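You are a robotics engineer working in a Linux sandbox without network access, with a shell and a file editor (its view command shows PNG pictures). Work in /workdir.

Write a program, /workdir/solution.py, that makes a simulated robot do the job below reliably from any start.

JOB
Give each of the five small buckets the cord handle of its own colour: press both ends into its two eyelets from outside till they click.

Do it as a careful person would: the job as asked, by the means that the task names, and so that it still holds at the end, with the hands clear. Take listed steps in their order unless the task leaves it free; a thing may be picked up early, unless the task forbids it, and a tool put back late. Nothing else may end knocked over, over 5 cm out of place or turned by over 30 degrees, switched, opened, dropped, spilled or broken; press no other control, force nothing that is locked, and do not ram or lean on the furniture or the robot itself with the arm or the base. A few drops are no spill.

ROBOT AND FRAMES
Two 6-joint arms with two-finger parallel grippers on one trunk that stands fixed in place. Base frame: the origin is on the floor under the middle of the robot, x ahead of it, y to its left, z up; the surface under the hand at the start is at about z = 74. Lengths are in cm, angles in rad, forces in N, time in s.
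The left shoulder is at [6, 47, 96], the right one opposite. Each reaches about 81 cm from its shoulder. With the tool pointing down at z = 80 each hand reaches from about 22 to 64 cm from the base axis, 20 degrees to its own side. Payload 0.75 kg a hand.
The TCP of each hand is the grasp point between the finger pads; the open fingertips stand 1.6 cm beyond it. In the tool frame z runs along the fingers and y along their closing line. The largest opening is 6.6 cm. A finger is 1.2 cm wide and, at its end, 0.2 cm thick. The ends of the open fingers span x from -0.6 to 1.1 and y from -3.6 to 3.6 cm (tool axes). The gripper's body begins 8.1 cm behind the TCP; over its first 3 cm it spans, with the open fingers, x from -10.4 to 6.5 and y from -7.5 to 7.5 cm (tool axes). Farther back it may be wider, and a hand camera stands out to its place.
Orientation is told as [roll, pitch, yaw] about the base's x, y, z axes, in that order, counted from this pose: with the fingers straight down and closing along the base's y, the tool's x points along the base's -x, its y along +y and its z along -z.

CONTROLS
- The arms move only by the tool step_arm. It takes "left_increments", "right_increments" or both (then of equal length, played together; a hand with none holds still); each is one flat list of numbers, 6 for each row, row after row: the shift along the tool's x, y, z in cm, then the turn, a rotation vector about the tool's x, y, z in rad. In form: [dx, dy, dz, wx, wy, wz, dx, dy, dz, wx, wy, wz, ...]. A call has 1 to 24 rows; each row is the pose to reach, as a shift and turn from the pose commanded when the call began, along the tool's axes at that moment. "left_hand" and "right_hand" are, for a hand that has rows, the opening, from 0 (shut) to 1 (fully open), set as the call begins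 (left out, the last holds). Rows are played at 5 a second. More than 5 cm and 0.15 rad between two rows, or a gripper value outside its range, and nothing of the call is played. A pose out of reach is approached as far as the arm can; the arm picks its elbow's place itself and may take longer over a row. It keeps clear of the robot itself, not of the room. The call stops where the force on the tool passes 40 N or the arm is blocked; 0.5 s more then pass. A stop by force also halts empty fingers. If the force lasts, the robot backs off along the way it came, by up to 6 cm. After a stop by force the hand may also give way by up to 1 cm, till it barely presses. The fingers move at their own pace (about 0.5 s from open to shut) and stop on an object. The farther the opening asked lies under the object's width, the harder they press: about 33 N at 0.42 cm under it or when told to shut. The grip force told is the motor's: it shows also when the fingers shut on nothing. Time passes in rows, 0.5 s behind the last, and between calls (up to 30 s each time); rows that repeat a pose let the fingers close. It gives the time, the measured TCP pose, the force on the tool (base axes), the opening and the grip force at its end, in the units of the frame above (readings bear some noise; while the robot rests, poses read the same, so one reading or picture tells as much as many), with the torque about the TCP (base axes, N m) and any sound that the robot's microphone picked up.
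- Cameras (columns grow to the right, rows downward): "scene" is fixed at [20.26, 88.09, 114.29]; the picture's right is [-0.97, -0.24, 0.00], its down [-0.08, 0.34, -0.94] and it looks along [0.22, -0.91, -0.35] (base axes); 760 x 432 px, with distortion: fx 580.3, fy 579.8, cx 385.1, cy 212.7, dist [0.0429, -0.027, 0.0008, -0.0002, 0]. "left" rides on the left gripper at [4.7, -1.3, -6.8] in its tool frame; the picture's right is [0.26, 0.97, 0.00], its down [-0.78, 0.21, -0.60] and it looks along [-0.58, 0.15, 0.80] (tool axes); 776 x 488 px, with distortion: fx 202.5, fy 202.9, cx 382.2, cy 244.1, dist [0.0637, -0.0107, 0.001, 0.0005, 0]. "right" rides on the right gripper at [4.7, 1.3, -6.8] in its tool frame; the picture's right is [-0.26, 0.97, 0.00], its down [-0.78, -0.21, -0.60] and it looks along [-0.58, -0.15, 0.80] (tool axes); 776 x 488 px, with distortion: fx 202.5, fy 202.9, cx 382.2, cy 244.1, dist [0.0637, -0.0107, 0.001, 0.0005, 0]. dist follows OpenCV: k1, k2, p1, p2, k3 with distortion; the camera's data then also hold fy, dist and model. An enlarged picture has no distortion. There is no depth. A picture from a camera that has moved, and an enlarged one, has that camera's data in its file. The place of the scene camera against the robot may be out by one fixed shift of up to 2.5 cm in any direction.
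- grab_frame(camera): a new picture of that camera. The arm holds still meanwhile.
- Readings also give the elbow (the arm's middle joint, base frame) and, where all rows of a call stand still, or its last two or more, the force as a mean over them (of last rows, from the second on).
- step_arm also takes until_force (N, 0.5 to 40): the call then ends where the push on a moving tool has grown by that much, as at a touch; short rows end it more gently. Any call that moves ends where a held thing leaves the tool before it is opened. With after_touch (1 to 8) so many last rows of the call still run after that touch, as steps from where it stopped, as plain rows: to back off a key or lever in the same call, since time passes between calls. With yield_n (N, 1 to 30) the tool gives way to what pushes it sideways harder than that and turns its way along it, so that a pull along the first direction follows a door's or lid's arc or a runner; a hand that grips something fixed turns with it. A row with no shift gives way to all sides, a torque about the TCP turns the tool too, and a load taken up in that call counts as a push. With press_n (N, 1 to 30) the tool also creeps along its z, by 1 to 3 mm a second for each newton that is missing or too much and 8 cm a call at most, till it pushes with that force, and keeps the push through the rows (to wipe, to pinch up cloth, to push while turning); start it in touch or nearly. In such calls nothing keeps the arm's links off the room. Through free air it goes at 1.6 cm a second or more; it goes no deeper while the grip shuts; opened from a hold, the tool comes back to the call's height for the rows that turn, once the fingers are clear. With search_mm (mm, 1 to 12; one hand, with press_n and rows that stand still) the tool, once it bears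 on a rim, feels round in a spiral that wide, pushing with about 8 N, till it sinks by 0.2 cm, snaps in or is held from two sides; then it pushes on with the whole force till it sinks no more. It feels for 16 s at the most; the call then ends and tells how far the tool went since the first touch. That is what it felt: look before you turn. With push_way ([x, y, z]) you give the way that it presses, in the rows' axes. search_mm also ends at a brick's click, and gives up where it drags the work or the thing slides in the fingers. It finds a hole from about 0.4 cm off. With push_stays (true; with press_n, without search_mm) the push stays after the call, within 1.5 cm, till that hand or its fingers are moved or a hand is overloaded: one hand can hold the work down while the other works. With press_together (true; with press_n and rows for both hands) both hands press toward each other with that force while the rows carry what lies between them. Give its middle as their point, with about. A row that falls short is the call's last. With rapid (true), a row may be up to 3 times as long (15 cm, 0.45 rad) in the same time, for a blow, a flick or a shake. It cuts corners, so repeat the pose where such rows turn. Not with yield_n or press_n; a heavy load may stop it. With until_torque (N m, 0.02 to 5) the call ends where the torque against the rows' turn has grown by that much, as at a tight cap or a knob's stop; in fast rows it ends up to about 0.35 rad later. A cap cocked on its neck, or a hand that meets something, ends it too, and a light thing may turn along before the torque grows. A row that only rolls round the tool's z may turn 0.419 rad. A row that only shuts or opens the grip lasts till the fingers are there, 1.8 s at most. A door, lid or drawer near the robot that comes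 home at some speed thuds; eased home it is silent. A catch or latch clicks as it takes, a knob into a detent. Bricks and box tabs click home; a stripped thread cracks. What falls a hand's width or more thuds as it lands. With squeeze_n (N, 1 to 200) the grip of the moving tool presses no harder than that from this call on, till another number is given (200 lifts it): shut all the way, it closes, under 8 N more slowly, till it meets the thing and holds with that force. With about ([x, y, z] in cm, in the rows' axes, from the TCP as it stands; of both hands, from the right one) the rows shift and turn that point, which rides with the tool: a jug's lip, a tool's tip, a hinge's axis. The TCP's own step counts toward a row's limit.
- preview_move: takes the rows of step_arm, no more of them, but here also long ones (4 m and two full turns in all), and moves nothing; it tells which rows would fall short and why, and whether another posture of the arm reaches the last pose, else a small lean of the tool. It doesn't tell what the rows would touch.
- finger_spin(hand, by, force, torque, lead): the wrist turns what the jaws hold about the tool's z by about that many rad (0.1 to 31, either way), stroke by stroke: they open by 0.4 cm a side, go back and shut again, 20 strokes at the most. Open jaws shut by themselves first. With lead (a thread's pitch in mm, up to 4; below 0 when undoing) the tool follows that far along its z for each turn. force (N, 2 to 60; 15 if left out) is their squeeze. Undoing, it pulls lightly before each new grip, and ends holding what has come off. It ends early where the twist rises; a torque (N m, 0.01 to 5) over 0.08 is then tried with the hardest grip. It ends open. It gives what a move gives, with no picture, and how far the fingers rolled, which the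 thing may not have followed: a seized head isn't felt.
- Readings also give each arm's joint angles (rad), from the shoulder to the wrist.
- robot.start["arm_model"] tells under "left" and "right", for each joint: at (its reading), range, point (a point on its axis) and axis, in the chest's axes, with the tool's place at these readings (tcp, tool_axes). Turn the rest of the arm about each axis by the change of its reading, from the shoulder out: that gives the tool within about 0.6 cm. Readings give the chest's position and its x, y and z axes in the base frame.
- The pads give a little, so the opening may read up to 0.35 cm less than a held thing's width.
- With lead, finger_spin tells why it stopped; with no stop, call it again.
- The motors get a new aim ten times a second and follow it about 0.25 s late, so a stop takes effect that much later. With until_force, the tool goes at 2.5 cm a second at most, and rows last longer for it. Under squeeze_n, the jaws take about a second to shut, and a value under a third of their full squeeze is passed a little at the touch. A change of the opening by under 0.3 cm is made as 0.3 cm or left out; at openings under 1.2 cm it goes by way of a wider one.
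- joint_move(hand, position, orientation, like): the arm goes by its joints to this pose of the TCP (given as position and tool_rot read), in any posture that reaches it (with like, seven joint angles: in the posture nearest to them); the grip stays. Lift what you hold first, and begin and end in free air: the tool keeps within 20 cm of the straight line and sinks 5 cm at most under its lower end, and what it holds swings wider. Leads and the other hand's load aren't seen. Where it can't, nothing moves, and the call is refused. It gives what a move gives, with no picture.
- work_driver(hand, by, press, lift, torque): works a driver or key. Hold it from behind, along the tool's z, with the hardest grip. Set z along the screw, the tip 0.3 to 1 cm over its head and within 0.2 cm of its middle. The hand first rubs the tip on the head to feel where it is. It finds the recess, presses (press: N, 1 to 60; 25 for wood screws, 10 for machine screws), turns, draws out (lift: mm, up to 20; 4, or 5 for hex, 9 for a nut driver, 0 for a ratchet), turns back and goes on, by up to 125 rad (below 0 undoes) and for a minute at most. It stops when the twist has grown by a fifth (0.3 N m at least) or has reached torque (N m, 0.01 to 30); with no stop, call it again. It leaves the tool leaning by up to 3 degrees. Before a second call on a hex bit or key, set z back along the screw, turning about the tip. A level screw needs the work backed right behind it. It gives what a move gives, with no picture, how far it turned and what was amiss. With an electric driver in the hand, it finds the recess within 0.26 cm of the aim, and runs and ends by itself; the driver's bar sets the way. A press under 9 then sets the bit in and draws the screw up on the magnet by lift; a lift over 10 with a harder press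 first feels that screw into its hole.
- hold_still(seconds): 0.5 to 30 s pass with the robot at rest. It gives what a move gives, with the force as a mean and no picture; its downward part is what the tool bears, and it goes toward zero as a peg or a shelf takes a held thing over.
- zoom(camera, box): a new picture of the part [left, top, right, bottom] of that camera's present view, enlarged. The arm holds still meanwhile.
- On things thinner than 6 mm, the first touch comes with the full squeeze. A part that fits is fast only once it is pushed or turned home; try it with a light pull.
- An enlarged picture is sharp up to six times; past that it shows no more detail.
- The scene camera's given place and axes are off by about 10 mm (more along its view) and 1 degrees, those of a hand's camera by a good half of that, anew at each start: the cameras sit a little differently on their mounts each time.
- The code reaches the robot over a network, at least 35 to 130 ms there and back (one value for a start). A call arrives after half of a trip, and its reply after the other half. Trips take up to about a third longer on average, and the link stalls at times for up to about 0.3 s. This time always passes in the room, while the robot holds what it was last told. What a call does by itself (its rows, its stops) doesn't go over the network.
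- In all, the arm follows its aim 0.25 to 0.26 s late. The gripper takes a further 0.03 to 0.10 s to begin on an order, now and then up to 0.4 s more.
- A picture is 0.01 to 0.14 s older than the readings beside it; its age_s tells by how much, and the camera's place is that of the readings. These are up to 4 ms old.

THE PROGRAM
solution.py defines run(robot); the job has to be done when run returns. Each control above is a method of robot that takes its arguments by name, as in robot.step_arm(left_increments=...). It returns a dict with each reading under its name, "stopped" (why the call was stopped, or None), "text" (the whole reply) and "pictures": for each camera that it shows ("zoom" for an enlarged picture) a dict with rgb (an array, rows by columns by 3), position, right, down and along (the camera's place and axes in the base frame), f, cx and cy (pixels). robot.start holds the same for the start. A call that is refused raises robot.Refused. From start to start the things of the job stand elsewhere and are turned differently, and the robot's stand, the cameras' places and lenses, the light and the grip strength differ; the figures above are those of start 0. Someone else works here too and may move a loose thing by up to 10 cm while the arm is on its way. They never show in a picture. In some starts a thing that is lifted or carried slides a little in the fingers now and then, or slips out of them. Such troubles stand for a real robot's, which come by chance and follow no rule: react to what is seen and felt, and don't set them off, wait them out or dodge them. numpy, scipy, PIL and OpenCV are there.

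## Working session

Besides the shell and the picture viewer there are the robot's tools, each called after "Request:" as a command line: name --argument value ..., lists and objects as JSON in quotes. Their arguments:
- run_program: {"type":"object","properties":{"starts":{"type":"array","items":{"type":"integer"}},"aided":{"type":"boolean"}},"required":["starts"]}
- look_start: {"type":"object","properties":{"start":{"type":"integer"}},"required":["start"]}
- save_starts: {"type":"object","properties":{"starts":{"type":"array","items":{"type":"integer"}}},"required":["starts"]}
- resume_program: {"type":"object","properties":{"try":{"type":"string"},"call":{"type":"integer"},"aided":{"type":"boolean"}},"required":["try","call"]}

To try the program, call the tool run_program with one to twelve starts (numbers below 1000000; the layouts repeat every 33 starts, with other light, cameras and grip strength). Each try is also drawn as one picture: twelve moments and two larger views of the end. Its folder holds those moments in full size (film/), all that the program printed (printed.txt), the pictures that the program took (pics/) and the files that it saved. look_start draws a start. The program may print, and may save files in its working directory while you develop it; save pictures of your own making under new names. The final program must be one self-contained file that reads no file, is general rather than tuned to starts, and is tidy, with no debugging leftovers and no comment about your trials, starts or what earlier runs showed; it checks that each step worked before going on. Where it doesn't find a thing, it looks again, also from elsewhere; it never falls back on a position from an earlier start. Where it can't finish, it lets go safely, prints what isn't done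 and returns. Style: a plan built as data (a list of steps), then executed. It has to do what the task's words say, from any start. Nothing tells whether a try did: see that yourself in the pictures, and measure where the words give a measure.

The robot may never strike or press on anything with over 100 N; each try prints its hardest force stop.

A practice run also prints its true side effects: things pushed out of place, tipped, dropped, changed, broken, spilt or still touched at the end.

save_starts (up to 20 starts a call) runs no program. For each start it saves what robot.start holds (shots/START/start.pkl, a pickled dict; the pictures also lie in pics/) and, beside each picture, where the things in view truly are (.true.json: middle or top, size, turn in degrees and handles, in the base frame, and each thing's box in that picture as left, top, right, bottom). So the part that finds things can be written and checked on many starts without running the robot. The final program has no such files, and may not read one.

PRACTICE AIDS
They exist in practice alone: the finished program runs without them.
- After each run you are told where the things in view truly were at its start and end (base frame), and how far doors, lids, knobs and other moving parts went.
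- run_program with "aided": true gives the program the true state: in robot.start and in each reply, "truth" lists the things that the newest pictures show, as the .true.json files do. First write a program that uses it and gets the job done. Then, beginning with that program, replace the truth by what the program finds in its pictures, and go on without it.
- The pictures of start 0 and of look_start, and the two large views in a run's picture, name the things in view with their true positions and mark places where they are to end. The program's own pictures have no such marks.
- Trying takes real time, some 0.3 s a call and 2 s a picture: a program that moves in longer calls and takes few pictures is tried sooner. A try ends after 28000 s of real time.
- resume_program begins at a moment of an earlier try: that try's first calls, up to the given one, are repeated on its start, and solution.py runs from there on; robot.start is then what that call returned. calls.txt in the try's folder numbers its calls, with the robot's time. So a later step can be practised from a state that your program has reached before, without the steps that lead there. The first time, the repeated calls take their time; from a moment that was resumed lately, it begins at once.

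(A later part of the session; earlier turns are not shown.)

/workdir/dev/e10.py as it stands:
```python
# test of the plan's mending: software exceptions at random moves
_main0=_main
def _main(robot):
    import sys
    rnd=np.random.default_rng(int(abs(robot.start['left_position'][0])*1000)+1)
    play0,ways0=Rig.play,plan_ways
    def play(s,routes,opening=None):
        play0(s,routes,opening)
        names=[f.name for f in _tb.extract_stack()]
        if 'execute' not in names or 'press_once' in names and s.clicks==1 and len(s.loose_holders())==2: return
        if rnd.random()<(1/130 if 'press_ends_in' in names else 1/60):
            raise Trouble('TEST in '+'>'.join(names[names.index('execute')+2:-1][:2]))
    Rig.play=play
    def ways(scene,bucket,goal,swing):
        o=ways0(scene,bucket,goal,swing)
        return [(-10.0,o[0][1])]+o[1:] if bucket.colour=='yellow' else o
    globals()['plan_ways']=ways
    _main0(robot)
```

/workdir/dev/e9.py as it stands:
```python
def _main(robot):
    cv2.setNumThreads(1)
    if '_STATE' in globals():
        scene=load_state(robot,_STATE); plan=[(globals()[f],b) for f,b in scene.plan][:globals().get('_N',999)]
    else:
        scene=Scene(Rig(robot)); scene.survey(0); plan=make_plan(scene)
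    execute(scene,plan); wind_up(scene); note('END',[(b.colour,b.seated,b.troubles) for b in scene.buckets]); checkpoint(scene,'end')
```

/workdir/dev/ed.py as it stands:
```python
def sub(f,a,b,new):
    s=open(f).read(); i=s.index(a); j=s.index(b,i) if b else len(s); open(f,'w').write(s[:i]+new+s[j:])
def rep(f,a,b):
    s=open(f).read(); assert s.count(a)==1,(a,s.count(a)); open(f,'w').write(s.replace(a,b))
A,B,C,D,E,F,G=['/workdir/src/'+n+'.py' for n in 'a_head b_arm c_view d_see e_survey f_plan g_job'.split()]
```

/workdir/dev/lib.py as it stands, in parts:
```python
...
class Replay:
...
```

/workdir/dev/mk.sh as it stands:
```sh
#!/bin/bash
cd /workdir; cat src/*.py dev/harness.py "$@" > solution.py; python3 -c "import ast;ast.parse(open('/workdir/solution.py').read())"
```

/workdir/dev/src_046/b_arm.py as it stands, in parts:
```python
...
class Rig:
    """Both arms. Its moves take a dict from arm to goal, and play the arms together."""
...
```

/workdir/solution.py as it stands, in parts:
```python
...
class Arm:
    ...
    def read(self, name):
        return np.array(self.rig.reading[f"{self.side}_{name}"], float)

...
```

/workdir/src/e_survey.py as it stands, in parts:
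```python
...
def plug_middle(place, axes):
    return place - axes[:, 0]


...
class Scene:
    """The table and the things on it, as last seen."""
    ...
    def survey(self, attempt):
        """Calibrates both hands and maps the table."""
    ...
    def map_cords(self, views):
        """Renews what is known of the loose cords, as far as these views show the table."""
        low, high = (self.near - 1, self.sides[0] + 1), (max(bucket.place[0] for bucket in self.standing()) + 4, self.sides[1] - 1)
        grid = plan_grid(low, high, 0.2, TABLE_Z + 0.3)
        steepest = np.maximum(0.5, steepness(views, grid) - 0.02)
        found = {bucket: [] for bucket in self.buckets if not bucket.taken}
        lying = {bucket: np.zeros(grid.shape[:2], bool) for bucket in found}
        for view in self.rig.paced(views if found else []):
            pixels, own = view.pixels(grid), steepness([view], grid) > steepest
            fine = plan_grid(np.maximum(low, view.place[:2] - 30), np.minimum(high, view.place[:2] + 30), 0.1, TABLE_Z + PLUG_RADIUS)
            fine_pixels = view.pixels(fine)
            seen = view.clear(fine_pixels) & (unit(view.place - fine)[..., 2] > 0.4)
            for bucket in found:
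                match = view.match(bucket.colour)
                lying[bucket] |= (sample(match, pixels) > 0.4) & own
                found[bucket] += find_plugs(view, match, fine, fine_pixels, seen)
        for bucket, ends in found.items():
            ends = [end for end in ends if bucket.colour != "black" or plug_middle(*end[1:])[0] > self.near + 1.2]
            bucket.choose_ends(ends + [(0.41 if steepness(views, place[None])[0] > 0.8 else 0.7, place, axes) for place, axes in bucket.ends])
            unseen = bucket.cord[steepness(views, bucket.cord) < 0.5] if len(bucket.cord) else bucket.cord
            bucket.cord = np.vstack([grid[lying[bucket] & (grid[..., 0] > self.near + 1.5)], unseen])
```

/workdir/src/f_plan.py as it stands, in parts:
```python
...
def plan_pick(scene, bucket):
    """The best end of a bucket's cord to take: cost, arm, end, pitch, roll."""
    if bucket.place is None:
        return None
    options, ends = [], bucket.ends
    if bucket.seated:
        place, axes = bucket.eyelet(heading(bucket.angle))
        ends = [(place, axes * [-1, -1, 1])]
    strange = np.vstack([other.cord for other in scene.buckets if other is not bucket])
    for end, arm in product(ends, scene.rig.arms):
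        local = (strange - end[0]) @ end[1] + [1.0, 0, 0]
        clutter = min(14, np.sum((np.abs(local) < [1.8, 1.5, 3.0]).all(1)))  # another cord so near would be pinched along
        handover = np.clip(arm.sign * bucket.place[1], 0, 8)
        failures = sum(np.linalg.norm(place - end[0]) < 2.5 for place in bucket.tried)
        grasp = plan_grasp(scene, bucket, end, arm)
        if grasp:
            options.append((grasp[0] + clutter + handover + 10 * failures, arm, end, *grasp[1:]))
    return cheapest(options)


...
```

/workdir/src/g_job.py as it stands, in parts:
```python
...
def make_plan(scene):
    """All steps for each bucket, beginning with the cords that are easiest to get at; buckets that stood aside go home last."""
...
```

View /workdir/dev/m.jpg

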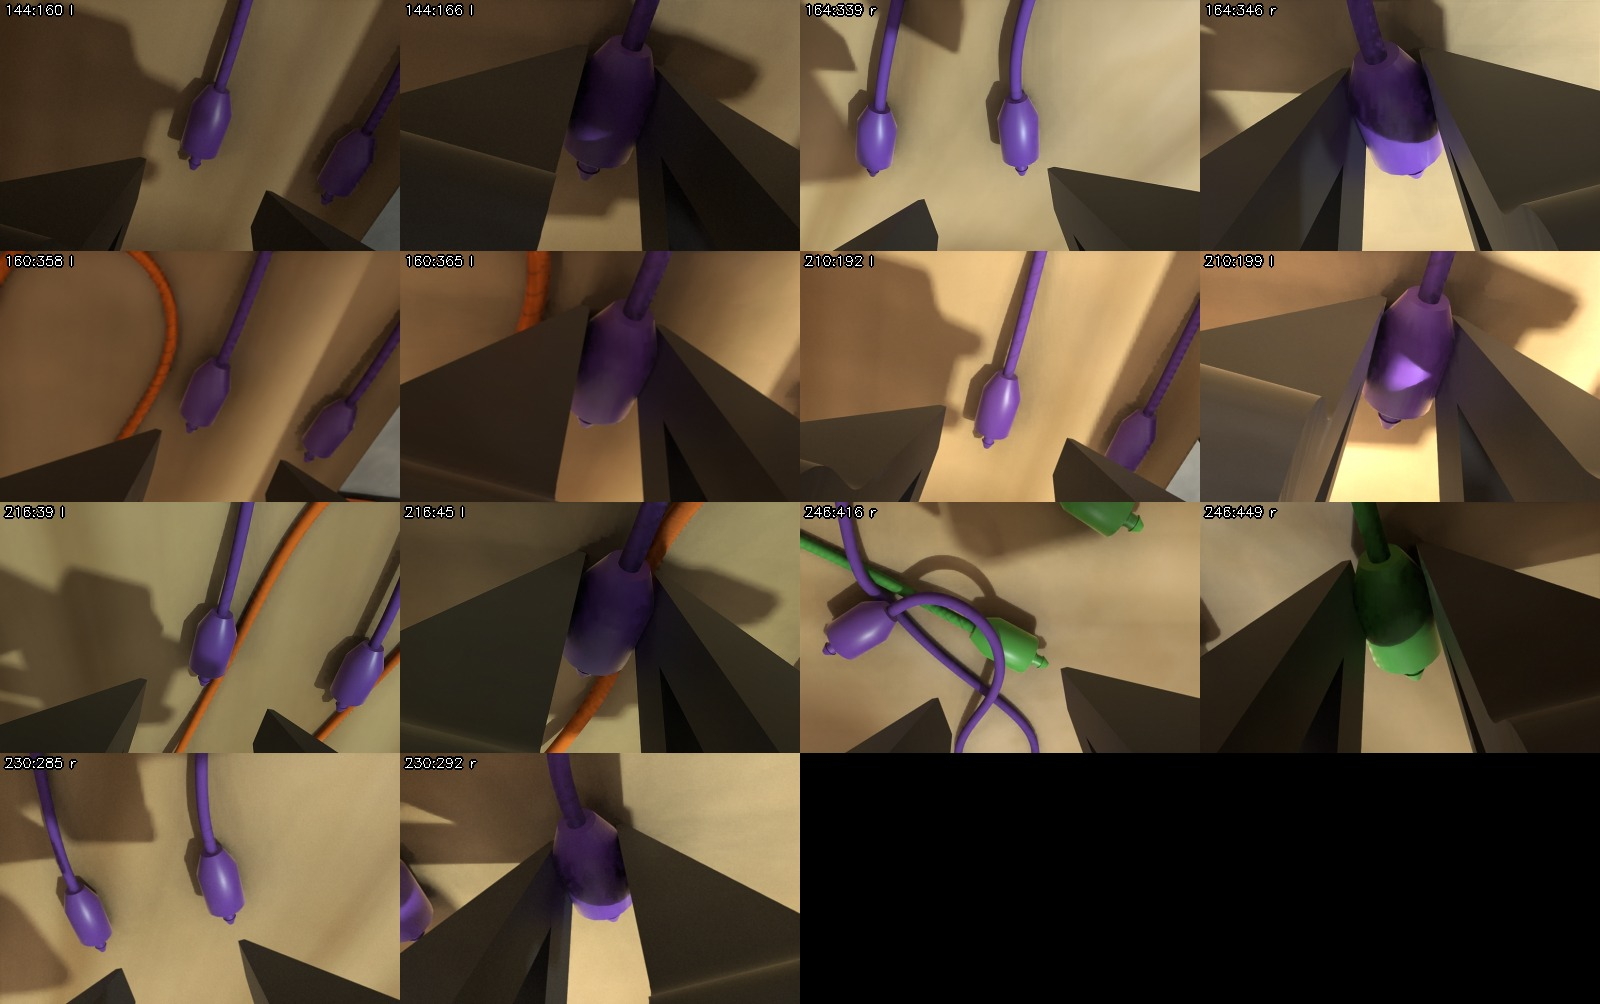

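```bash
cd /workdir/dev && python3 - <<'E'
from ed import *
rep(F,"clutter = min(14, np.sum((np.abs(local) < [1.8, 1.5, 3.0]).all(1)))  # another cord so near would be pinched along",
"clutter = min(14, np.clip(2.4 - 1.5 * local[local[:, 0] < 1.8, 1], 0, 1).sum())  # another cord may be pinched along")
rep(F,"local = (strange - end[0]) @ end[1] + [1.0, 0, 0]","local = np.abs((strange - plug_middle(*end)) @ end[1])")
rep(E,'''            ends = [end for end in ends if bucket.colour != "black" or plug_middle(*end[1:])[0] > self.near + 1.2]
''','''            if bucket.colour == "black":  # the table's edge and the blurred edges of other cords look black, too
                ends = [end for end in ends if plug_middle(*end[1:])[0] > self.near + 1.2]
                for other in found.keys() - {bucket}:
                    lying[bucket] &= ~ndimage.binary_dilation(lying[other], iterations=2)
''')
E
cat t55.py | head -20; cat > t65.py <<'E'
from lib import *
Replay.Refused=KeyError
for run in ('048_start249','046_start230','046_start246','048_start250','048_start252'):
    sc=Scene(Rig(Replay(run,0))); sc.survey(0)
    print(run,[(b.colour,len(b.cord),round(float(p[0]),1),p[1].side[0],p[3:]) for b in sc.buckets for p in [plan_pick(sc,b)] if b.ends and p])
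    print('    order',[b.colour for s,b in make_plan(sc) if s is pick_cord])
E
OMP_NUM_THREADS=1 python3 t65.py
```

```text
from lib import *
import time
cv2.setNumThreads(1)
out={}
for run,n in (('045_start221',221),('044_start208',208),('044_start213',213)):
    r=Replay(run,n); r.Refused=KeyError; t=time.process_time(); last=[t]; gaps_=[]
    def w(s,sec): gaps_.append(round(time.process_time()-last[0],1)); last[0]=time.process_time()
    Rig.wait=w
    S=Scene(Rig(r)); S.survey(0); print(run,'cpu',round(time.process_time()-t),gaps_)
    out[n]=[S.rig.left.bias,S.rig.right.bias,S.rig.left.mount[0],S.near,S.sides]+[b.place for b in S.buckets]+[np.array([np.r_[p,a[:,0]] for p,a in b.ends]) for b in S.buckets]+[len(b.cord) for b in S.buckets]
import resource; print(resource.getrusage(resource.RUSAGE_SELF).ru_maxrss//1024,'MB')
if len(sys.argv)>1: pickle.dump(out,open('ref.pkl','wb'))
ref=pickle.load(open('ref.pkl','rb'))
for n in out: print(n,np.array([np.abs(np.array(a)-b).max() for a,b in zip(out[n],ref[n])]))
048_start249 [('green', 393, 8.6, 'l', (0.2, 0.15)), ('yellow', 640, 0.0, 'l', (0.2, 0)), ('orange', 474, 8.0, 'l', (0.2, 0)), ('purple', 457, 6.9, 'l', (0.2, 0)), ('black', 252, 0.0, 'r', (0.2, 0))]
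    order ['black', 'green', 'yellow', 'purple', 'orange']
046_start230 [('green', 515, 1.5, 'r', (0.2, -0.15)), ('yellow', 525, 2.0, 'l', (0.2, 0)), ('orange', 605, 0.0, 'l', (0.2, 0)), ('purple', 441, 8.0, 'r', (0.2, 0)), ('black', 193, 4.9, 'r', (0.1, 0))]
    order ['orange', 'green', 'purple', 'yellow', 'black']
046_start246 [('green', 307, 15.8, 'r', (0.1, 0)), ('yellow', 325, 2.1, 'l', (0.1, 0.15)), ('orange', 566, 3.2, 'l', (0.2, 0)), ('purple', 361, 8.6, 'r', (0.2, -0.15)), ('black', 244, 0.6, 'r', (0.2, -0.15))]
    order ['orange', 'purple', 'black', 'yellow', 'green']
048_start250 [('green', 470, 4.2, 'r', (0.1, 0.15)), ('yellow', 600, 0.0, 'l', (0.2, 0)), ('orange', 564, 8.0, 'l', (0.2, 0)), ('purple', 319, 14.0, 'l', (0.2, 0)), ('black', 824, 0.0, 'r', (0.2, 0))]
    order ['green', 'black', 'yellow', 'orange', 'purple']
048_start252 [('green', 402, 2.3, 'r', (0.2, 0)), ('yellow', 459, 10.0, 'l', (0.1, 0)), ('orange', 603, 5.3, 'l', (0.2, 0.3)), ('purple', 370, 2.4, 'l', (0.2, 0.3)), ('black', 193, 0.0, 'r', (0.2, 0))]
    order ['purple', 'green', 'black', 'orange', 'yellow']
```

```bash
cd /workdir/dev && python3 - <<'E'
from ed import *
rep(F,"np.clip(2.4 - 1.5 * local[local[:, 0] < 1.8, 1], 0, 1)","np.clip(7 - 5 * local[local[:, 0] < 2.0, 1], 0, 2.5)")
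E
OMP_NUM_THREADS=1 python3 t65.py; ./mk.sh dev/e9.py dev/e10.py
```

```text
048_start249 [('green', 393, 8.6, 'l', (0.2, 0.15)), ('yellow', 640, 0.0, 'l', (0.2, 0)), ('orange', 474, 8.0, 'l', (0.2, 0)), ('purple', 457, 9.9, 'l', (0.2, 0)), ('black', 252, 0.0, 'r', (0.2, 0))]
    order ['black', 'green', 'yellow', 'orange', 'purple']
046_start230 [('green', 515, 1.5, 'r', (0.2, -0.15)), ('yellow', 525, 2.0, 'l', (0.2, 0)), ('orange', 605, 0.0, 'l', (0.2, 0)), ('purple', 441, 8.0, 'r', (0.2, 0)), ('black', 193, 4.9, 'r', (0.1, 0))]
    order ['orange', 'green', 'purple', 'yellow', 'black']
046_start246 [('green', 307, 15.8, 'r', (0.1, 0)), ('yellow', 325, 2.1, 'l', (0.1, 0.15)), ('orange', 566, 3.2, 'l', (0.2, 0)), ('purple', 361, 8.6, 'r', (0.2, -0.15)), ('black', 244, 0.6, 'r', (0.2, -0.15))]
    order ['orange', 'purple', 'black', 'yellow', 'green']
048_start250 [('green', 470, 4.2, 'r', (0.1, 0.15)), ('yellow', 600, 0.0, 'l', (0.2, 0)), ('orange', 564, 8.0, 'l', (0.2, 0)), ('purple', 319, 14.0, 'l', (0.2, 0)), ('black', 824, 0.0, 'r', (0.2, 0))]
    order ['green', 'black', 'yellow', 'orange', 'purple']
048_start252 [('green', 402, 2.3, 'r', (0.2, 0)), ('yellow', 459, 10.0, 'l', (0.1, 0)), ('orange', 603, 5.3, 'l', (0.2, 0.3)), ('purple', 370, 2.4, 'l', (0.2, 0.3)), ('black', 193, 0.0, 'r', (0.2, 0))]
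    order ['purple', 'green', 'black', 'orange', 'yellow']
```

Request:
run_program --starts '[258,249,250,251,252,253]'

```text
start 258: the program ran to its end; ended at 1840 s after 1339 calls; force stops 0; side effects: none; picture: runs/049_start258/film.png
truly, at the start (base frame, cm): cord handle middle [35.8, -10.2, 74.3]; cord end middle [32.1, -18.1, 74.6], turned -4.0 degrees; cord end middle [36.8, -18.9, 74.6], turned 165.0 degrees; cord handle middle [31.5, -28.4, 74.3]; cord end middle [28.0, -36.3, 74.6], turned -6.0 degrees; cord end middle [32.7, -37.0, 74.6], turned 170.0 degrees; cord handle middle [47.1, 18.2, 74.3]; cord end middle [40.7, 24.1, 74.6], turned 34.0 degrees; cord end middle [44.8, 26.6, 74.6], turned -151.0 degrees; cord handle middle [28.8, 36.8, 74.3]; cord end middle [30.8, 45.3, 74.6], turned -27.0 degrees; cord end middle [35.0, 43.0, 74.6], turned 149.0 degrees; cord handle middle [36.9, 1.0, 74.3]; cord end middle [36.1, 9.7, 74.6], turned -5.0 degrees; cord end middle [40.8, 8.8, 74.6], turned 163.0 degrees; small bucket middle [55.1, -12.4, 79.4], turned -84.0 degrees
truly, at the end (base frame, cm): cord handle middle [46.8, 41.1, 79.1]; cord end middle [52.6, 45.1, 83.2], turned -34.0 degrees; cord end middle [45.1, 34.1, 83.2], turned -39.0 degrees; cord handle middle [57.0, 18.2, 79.3]; cord end middle [50.5, 20.9, 83.2], turned 88.0 degrees; cord end middle [63.7, 20.5, 83.2], turned -92.0 degrees; cord handle middle [52.2, 5.5, 79.3]; cord end middle [58.5, 2.2, 83.2], turned -98.0 degrees; cord end middle [45.2, 4.0, 83.3], turned -98.0 degrees; cord handle middle [55.5, -9.7, 79.6]; cord end middle [62.1, -12.9, 83.3], turned 89.0 degrees; cord end middle [48.8, -12.7, 83.3], turned 89.0 degrees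; cord handle middle [51.4, -31.6, 79.3]; cord end middle [46.4, -26.3, 83.2], turned -112.0 degrees; small bucket middle [48.9, 39.6, 79.4], turned -35.0 degrees; small bucket middle [52.5, -28.8, 79.4], turned -112.0 degrees
Setback with the purple handle in take_both_ends: TEST in take_hanging_end>grip
Setback with the green handle in press_ends_in: TEST in line_up>drive
Setback with the green handle in press_ends_in: TEST in aim_pins>nudge
Setback with the green handle in press_ends_in: TEST in press_once>squeeze
Setback with the green handle in put_back: TEST in move_to_rest>carry
Setback with the black handle in bring_bucket: TEST in look_again>shoot
Setback with the black handle in put_back: TEST in move_to_rest>sight_bucket
Setback with the black handle in recover: TEST in look_again>shoot
Setback with the orange handle in take_both_ends: TEST in take_hanging_end>go
Setback with the orange handle in recover: TEST in look_again>shoot
Setback with the orange handle in recover: TEST in look_again>shoot
Setback with the orange handle in press_ends_in: TEST in press_once>enter_holes
Setback with the orange handle in pick_cord: the orange cord's end points the other way
Setback with the orange handle in press_ends_in: TEST in aim_pins>nudge
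Setback with the orange handle in put_back: the orange bucket is not where it was

start 249: the program ran to its end; ended at 1153 s after 819 calls; force stops 0; side effects: none; picture: runs/049_start249/film.png
truly, at the start (base frame, cm): cord handle middle [39.6, 4.3, 74.3]; cord end middle [34.3, -2.4, 74.6], turned 158.0 degrees; cord end middle [38.9, -4.5, 74.6], turned 151.0 degrees; cord handle middle [36.5, -26.2, 74.3]; cord end middle [33.3, -34.3, 74.6], turned -3.0 degrees; cord end middle [38.1, -34.8, 74.6], turned 173.0 degrees; cord handle middle [36.2, 17.6, 74.3]; cord end middle [37.4, 26.2, 74.6], turned 156.0 degrees; cord end middle [41.8, 24.3, 74.6], turned 156.0 degrees; cord handle middle [38.5, 40.8, 74.3]; cord end middle [34.7, 48.7, 74.6], turned 12.0 degrees; cord end middle [39.5, 49.5, 74.6], turned -173.0 degrees; cord handle middle [35.5, 9.2, 74.4]; cord end middle [34.5, 17.9, 74.6], turned -9.0 degrees; cord end middle [39.4, 16.9, 74.6], turned 167.0 degrees; small bucket middle [56.7, -8.6, 79.4], turned -69.0 degrees
truly, at the end (base frame, cm): cord handle middle [56.9, 43.1, 79.3]; cord end middle [50.8, 46.8, 83.3], turned 81.0 degrees; cord end middle [63.9, 44.6, 83.3], turned 82.0 degrees; cord handle middle [59.5, 26.5, 79.3]; cord end middle [66.2, 29.2, 83.2], turned 89.0 degrees; cord end middle [52.9, 29.4, 83.2], turned 89.0 degrees; cord handle middle [57.6, 5.1, 79.7]; cord end middle [50.3, 7.1, 83.1], turned -82.0 degrees; cord end middle [63.4, 9.1, 83.9], turned -79.0 degrees; cord handle middle [55.7, -6.2, 79.1]; cord handle middle [49.9, -31.1, 79.3]; cord end middle [44.8, -26.2, 83.5], turned -94.0 degrees; cord end middle [57.0, -31.5, 83.1], turned 66.0 degrees; small bucket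 middle [50.8, -28.8, 79.5], turned -114.0 degrees; small bucket middle [57.3, 45.8, 79.5], turned -99.0 degrees; small bucket middle [59.6, 29.3, 79.4], turned -91.0 degrees
Setback with the black handle in press_ends_in: TEST in press_once>squeeze
Setback with the yellow handle in pick_cord: TEST in go>go
Setback with the yellow handle in press_ends_in: TEST in press_once>back_off
Setback with the yellow handle in recover: TEST in look_again>shoot
Setback with the purple handle in press_ends_in: TEST in come_round>go

start 250: the program ran to its end; ended at 1517 s after 1133 calls; force stops 0; side effects: none; picture: runs/049_start250/film.png
truly, at the start (base frame, cm): cord handle middle [34.5, 10.0, 74.3]; cord end middle [34.4, 1.3, 74.6], turned 14.0 degrees; cord end middle [38.8, 2.4, 74.6], turned -166.0 degrees; cord handle middle [32.2, -23.1, 74.3]; cord end middle [29.8, -31.4, 74.6], turned 2.0 degrees; cord end middle [34.6, -31.5, 74.6], turned 178.0 degrees; cord handle middle [29.0, 18.7, 74.3]; cord end middle [27.8, 27.3, 74.6], turned -6.0 degrees; cord end middle [32.6, 26.6, 74.6], turned 169.0 degrees; cord handle middle [37.1, 44.5, 74.3]; cord end middle [30.1, 49.7, 74.6], turned 40.0 degrees; cord end middle [33.9, 52.7, 74.6], turned -145.0 degrees; cord handle middle [26.4, 8.6, 74.2]; cord end middle [28.1, 17.2, 74.6], turned -27.0 degrees; cord end middle [32.5, 14.8, 74.6], turned 151.0 degrees; small bucket middle [51.6, -4.4, 79.4], turned -73.0 degrees
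truly, at the end (base frame, cm): cord handle middle [61.1, 42.1, 79.6]; cord end middle [55.7, 47.1, 83.2], turned 72.0 degrees; cord handle middle [50.9, 30.0, 79.1]; cord end middle [57.8, 28.7, 83.2], turned -80.0 degrees; cord end middle [44.7, 26.5, 83.2], turned 100.0 degrees; cord handle middle [52.5, 10.8, 79.2]; cord end middle [58.6, 14.8, 83.2], turned -80.0 degrees; cord end middle [45.6, 12.1, 83.2], turned -78.0 degrees; cord handle middle [51.0, -2.0, 79.1]; cord end middle [46.0, -7.0, 83.2], turned 116.0 degrees; cord end middle [58.1, -1.4, 83.2], turned 112.0 degrees; cord handle middle [56.2, -24.0, 79.5]; cord end middle [63.3, -23.6, 83.2], turned -111.0 degrees; cord end middle [50.9, -18.9, 83.2], turned -111.0 degrees; small bucket middle [51.3, 27.6, 79.4], turned -81.0 degrees; handle box middle [37.0, -71.5, 75.9], turned -84.0 degrees
Setback with the green handle in put_back: TEST in move_to_rest>park
Setback with the black handle in release_ends: TEST in go>drive
Setback with the orange handle in put_back: TEST in move_to_rest>carry
Setback with the orange handle in recover: TEST in look_again>shoot
Setback with the purple handle in press_ends_in: TEST in aim_pins>nudge
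Setback with the purple handle in press_ends_in: the purple bucket has slid from its place
Setback with the purple handle in press_ends_in: the plug has shifted in the right hand
Setback with the purple handle in take_both_ends: TEST in take_hanging_end>grip
Setback with the purple handle in recover: TEST in park>go
Setback with the purple handle in put_back: TEST in look_again>shoot

start 251: the program ran to its end; ended at 1780 s after 1262 calls; force stops 0; side effects: none; picture: runs/049_start251/film.png
truly, at the start (base frame, cm): cord handle middle [35.9, -5.6, 74.3]; cord end middle [37.4, -14.2, 74.6], turned 28.0 degrees; cord end middle [41.7, -12.1, 74.6], turned -156.0 degrees; cord handle middle [42.8, -38.7, 74.3]; cord end middle [43.2, -45.8, 74.6], turned -5.0 degrees; cord handle middle [46.2, 18.9, 74.3]; cord end middle [41.9, 25.5, 74.6], turned 33.0 degrees; cord end middle [46.0, 28.0, 74.6], turned -151.0 degrees; cord handle middle [38.7, 30.5, 74.3]; cord end middle [36.9, 39.0, 74.6], turned -2.0 degrees; cord end middle [41.7, 38.6, 74.6], turned 173.0 degrees; cord handle middle [45.0, -7.4, 74.3]; cord end middle [39.6, -0.6, 74.6], turned 24.0 degrees; cord end middle [44.1, 1.2, 74.6], turned -160.0 degrees; small bucket middle [48.9, -36.0, 79.4], turned -88.0 degrees; small bucket middle [59.3, -16.8, 79.4], turned -78.0 degrees
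truly, at the end (base frame, cm): cord handle middle [65.5, 30.9, 79.4]; cord end middle [58.7, 33.4, 83.2], turned 93.0 degrees; cord handle middle [56.6, 13.2, 80.3]; cord end middle [50.1, 16.3, 83.2], turned 92.0 degrees; cord handle middle [57.2, 0.7, 79.4]; cord end middle [50.3, -1.8, 83.2], turned 87.0 degrees; cord handle middle [58.0, -14.8, 79.3]; cord end middle [65.2, -13.9, 83.2], turned 122.0 degrees; cord end middle [53.9, -20.7, 83.2], turned 121.0 degrees; cord handle middle [50.9, -33.7, 79.1]; cord end middle [44.4, -36.5, 83.2], turned 92.0 degrees; cord end middle [57.6, -36.0, 83.2], turned 92.0 degrees; small bucket middle [51.0, -36.2, 79.4], turned -88.0 degrees; small bucket middle [65.4, 33.7, 79.4], turned -87.0 degrees; small bucket middle [56.7, 16.6, 79.4], turned -88.0 degrees
Setback with the green handle in bring_bucket: TEST in carry>travel
Setback with the green handle in press_ends_in: TEST in aim_pins>nudge
Setback with the yellow handle in pick_cord: TEST in park>go
Setback with the yellow handle in release_ends: TEST in 
Setback with the purple handle in pick_cord: the purple cord's end points the other way
Setback with the purple handle in pick_cord: TEST in shut_on_plug>grip
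Setback with the orange handle in bring_bucket: TEST in look_again>shoot
Setback with the orange handle in release_ends: TEST in go>drive
Setback with the black handle in pick_cord: the black cord's end points the other way
Setback with the black handle in pick_cord: TEST in rise>drive
Setback with the black handle in recover: TEST in look_again>shoot
Setback with the black handle in bring_bucket: TEST in carry>go
Setback with the black handle in recover: TEST in set_down>go
Setback with the black handle in put_back: TEST in move_to_rest>carry
Setback with the black handle in recover: TEST in look_again>shoot
Setback with the purple handle in take_both_ends: TEST in take_hanging_end>rise
Setback with the purple handle in put_back: TEST in look_again>shoot
Setback with the purple handle in put_back: TEST in move_to_rest>carry

start 252: the program ran to its end; ended at 1543 s after 1081 calls; force stops 0; side effects: none; picture: runs/049_start252/film.png
truly, at the start (base frame, cm): cord handle middle [36.1, -6.1, 74.3]; cord end middle [33.3, -14.3, 74.6], turned -1.0 degrees; cord end middle [38.0, -14.5, 74.6], turned 175.0 degrees; cord handle middle [24.7, -22.1, 74.3]; cord end middle [25.8, -30.7, 74.6], turned 25.0 degrees; cord end middle [30.2, -28.8, 74.6], turned -159.0 degrees; cord handle middle [29.6, 14.5, 74.3]; cord end middle [21.9, 19.8, 74.6], turned 20.0 degrees; cord end middle [26.6, 21.1, 74.6], turned -166.0 degrees; cord handle middle [26.8, 40.9, 74.3]; cord end middle [28.4, 49.4, 74.6], turned -24.0 degrees; cord end middle [32.7, 47.3, 74.6], turned 151.0 degrees; cord handle middle [27.9, 2.4, 74.3]; cord end middle [24.6, 10.5, 74.6], turned 9.0 degrees; cord end middle [29.4, 11.0, 74.6], turned 172.0 degrees; small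 bucket middle [48.3, -13.2, 79.4], turned -94.0 degrees
truly, at the end (base frame, cm): cord handle middle [36.1, 36.1, 79.2]; cord end middle [30.2, 32.1, 83.2], turned 102.0 degrees; cord end middle [43.3, 34.7, 83.2], turned -78.0 degrees; cord handle middle [48.5, 17.4, 79.2]; cord end middle [41.6, 19.4, 83.2], turned 95.0 degrees; cord end middle [54.8, 20.7, 83.2], turned 95.0 degrees; cord handle middle [47.2, 5.1, 79.2]; cord end middle [40.3, 2.9, 83.2], turned 87.0 degrees; cord end middle [53.5, 2.4, 83.2], turned 87.0 degrees; cord handle middle [48.8, -10.3, 79.3]; cord end middle [55.2, -13.7, 83.2], turned 86.0 degrees; cord end middle [42.0, -12.8, 83.2], turned 86.0 degrees; cord handle middle [56.1, -29.9, 79.6]; cord end middle [61.9, -34.1, 83.2], turned 73.0 degrees; cord end middle [49.2, -30.3, 83.3], turned 73.0 degrees; small bucket middle [36.7, 33.4, 79.4], turned -79.0 degrees
Setback with the purple handle in pick_cord: TEST in park>go
Setback with the purple handle in press_ends_in: the purple bucket has slid from its place
Setback with the purple handle in press_ends_in: TEST in press_once>squeeze
Setback with the black handle in put_back: TEST in look_again>shoot
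Setback with the black handle in recover: TEST in park>go
Setback with the yellow handle in bring_bucket: TEST in look_again>shoot
Setback with the yellow handle in recover: TEST in look_again>shoot

start 253: the program ran to its end; ended at 1153 s after 834 calls; force stops 0; side effects: none; picture: runs/049_start253/film.png
truly, at the start (base frame, cm): cord handle middle [36.7, -8.9, 74.3]; cord end middle [32.6, -17.2, 74.6], turned 7.0 degrees; cord end middle [37.3, -16.6, 74.6], turned -174.0 degrees; cord handle middle [38.7, -43.1, 74.3]; cord end middle [41.8, -51.2, 74.6], turned 39.0 degrees; cord end middle [45.6, -48.3, 74.6], turned -145.0 degrees; cord handle middle [27.2, 4.8, 74.2]; cord end middle [30.5, 12.8, 74.6], turned -39.0 degrees; cord end middle [34.2, 9.8, 74.6], turned -39.0 degrees; cord handle middle [39.6, 36.4, 74.2]; cord handle middle [31.1, -11.1, 74.3]; cord end middle [29.8, -4.0, 74.6], turned 21.0 degrees; cord end middle [34.4, -2.4, 74.6], turned -177.0 degrees; small bucket middle [51.5, -2.0, 79.4], turned -86.0 degrees; small bucket middle [56.1, 14.9, 79.4], turned -77.0 degrees; small bucket middle [42.9, 30.8, 79.4], turned -89.0 degrees
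truly, at the end (base frame, cm): cord handle middle [42.7, 28.9, 78.9]; cord end middle [49.4, 27.3, 83.2], turned -81.0 degrees; cord end middle [36.2, 25.6, 83.2], turned 99.0 degrees; cord handle middle [55.4, 17.1, 79.2]; cord end middle [49.7, 13.0, 83.4], turned 98.0 degrees; cord handle middle [51.9, 0.8, 79.2]; cord end middle [45.5, -2.6, 83.2], turned 95.0 degrees; cord handle middle [56.3, -14.8, 81.5]; cord end middle [50.2, -19.1, 83.2], turned 93.0 degrees; cord handle middle [62.3, -30.9, 79.4]; cord end middle [56.1, -34.4, 83.2], turned 97.0 degrees; small bucket middle [42.8, 26.4, 79.4], turned -83.0 degrees; small bucket middle [62.7, -33.6, 79.4], turned -83.0 degrees; small bucket middle [56.8, -18.7, 79.4], turned -87.0 degrees; small bucket middle [56.1, 14.7, 79.4], turned -74.0 degrees
Setback with the green handle in take_both_ends: TEST in take_hanging_end>go
Setback with the black handle in take_both_ends: TEST in take_hanging_end>shut_on_plug
Setback with the yellow handle in put_back: TEST in move_to_rest>carry
```

```bash
cd /workdir && python3 dev/final.py && rm -rf __pycache__ && wc -l solution.py && grep -nE "note\(|open\(|pickle|imwrite|truth" solution.py; python3 -c "import ast;ast.parse(open('solution.py').read())"; cp solution.py dev/final_v3.py
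```

```text
unused top set()
undefined set()
attrs never read set()
unused in find_rims {'layer'}
unused in release_ends {'bucket'}
unused in map_buckets {'vote'}
1927 lines; longest 156
1926 solution.py
```

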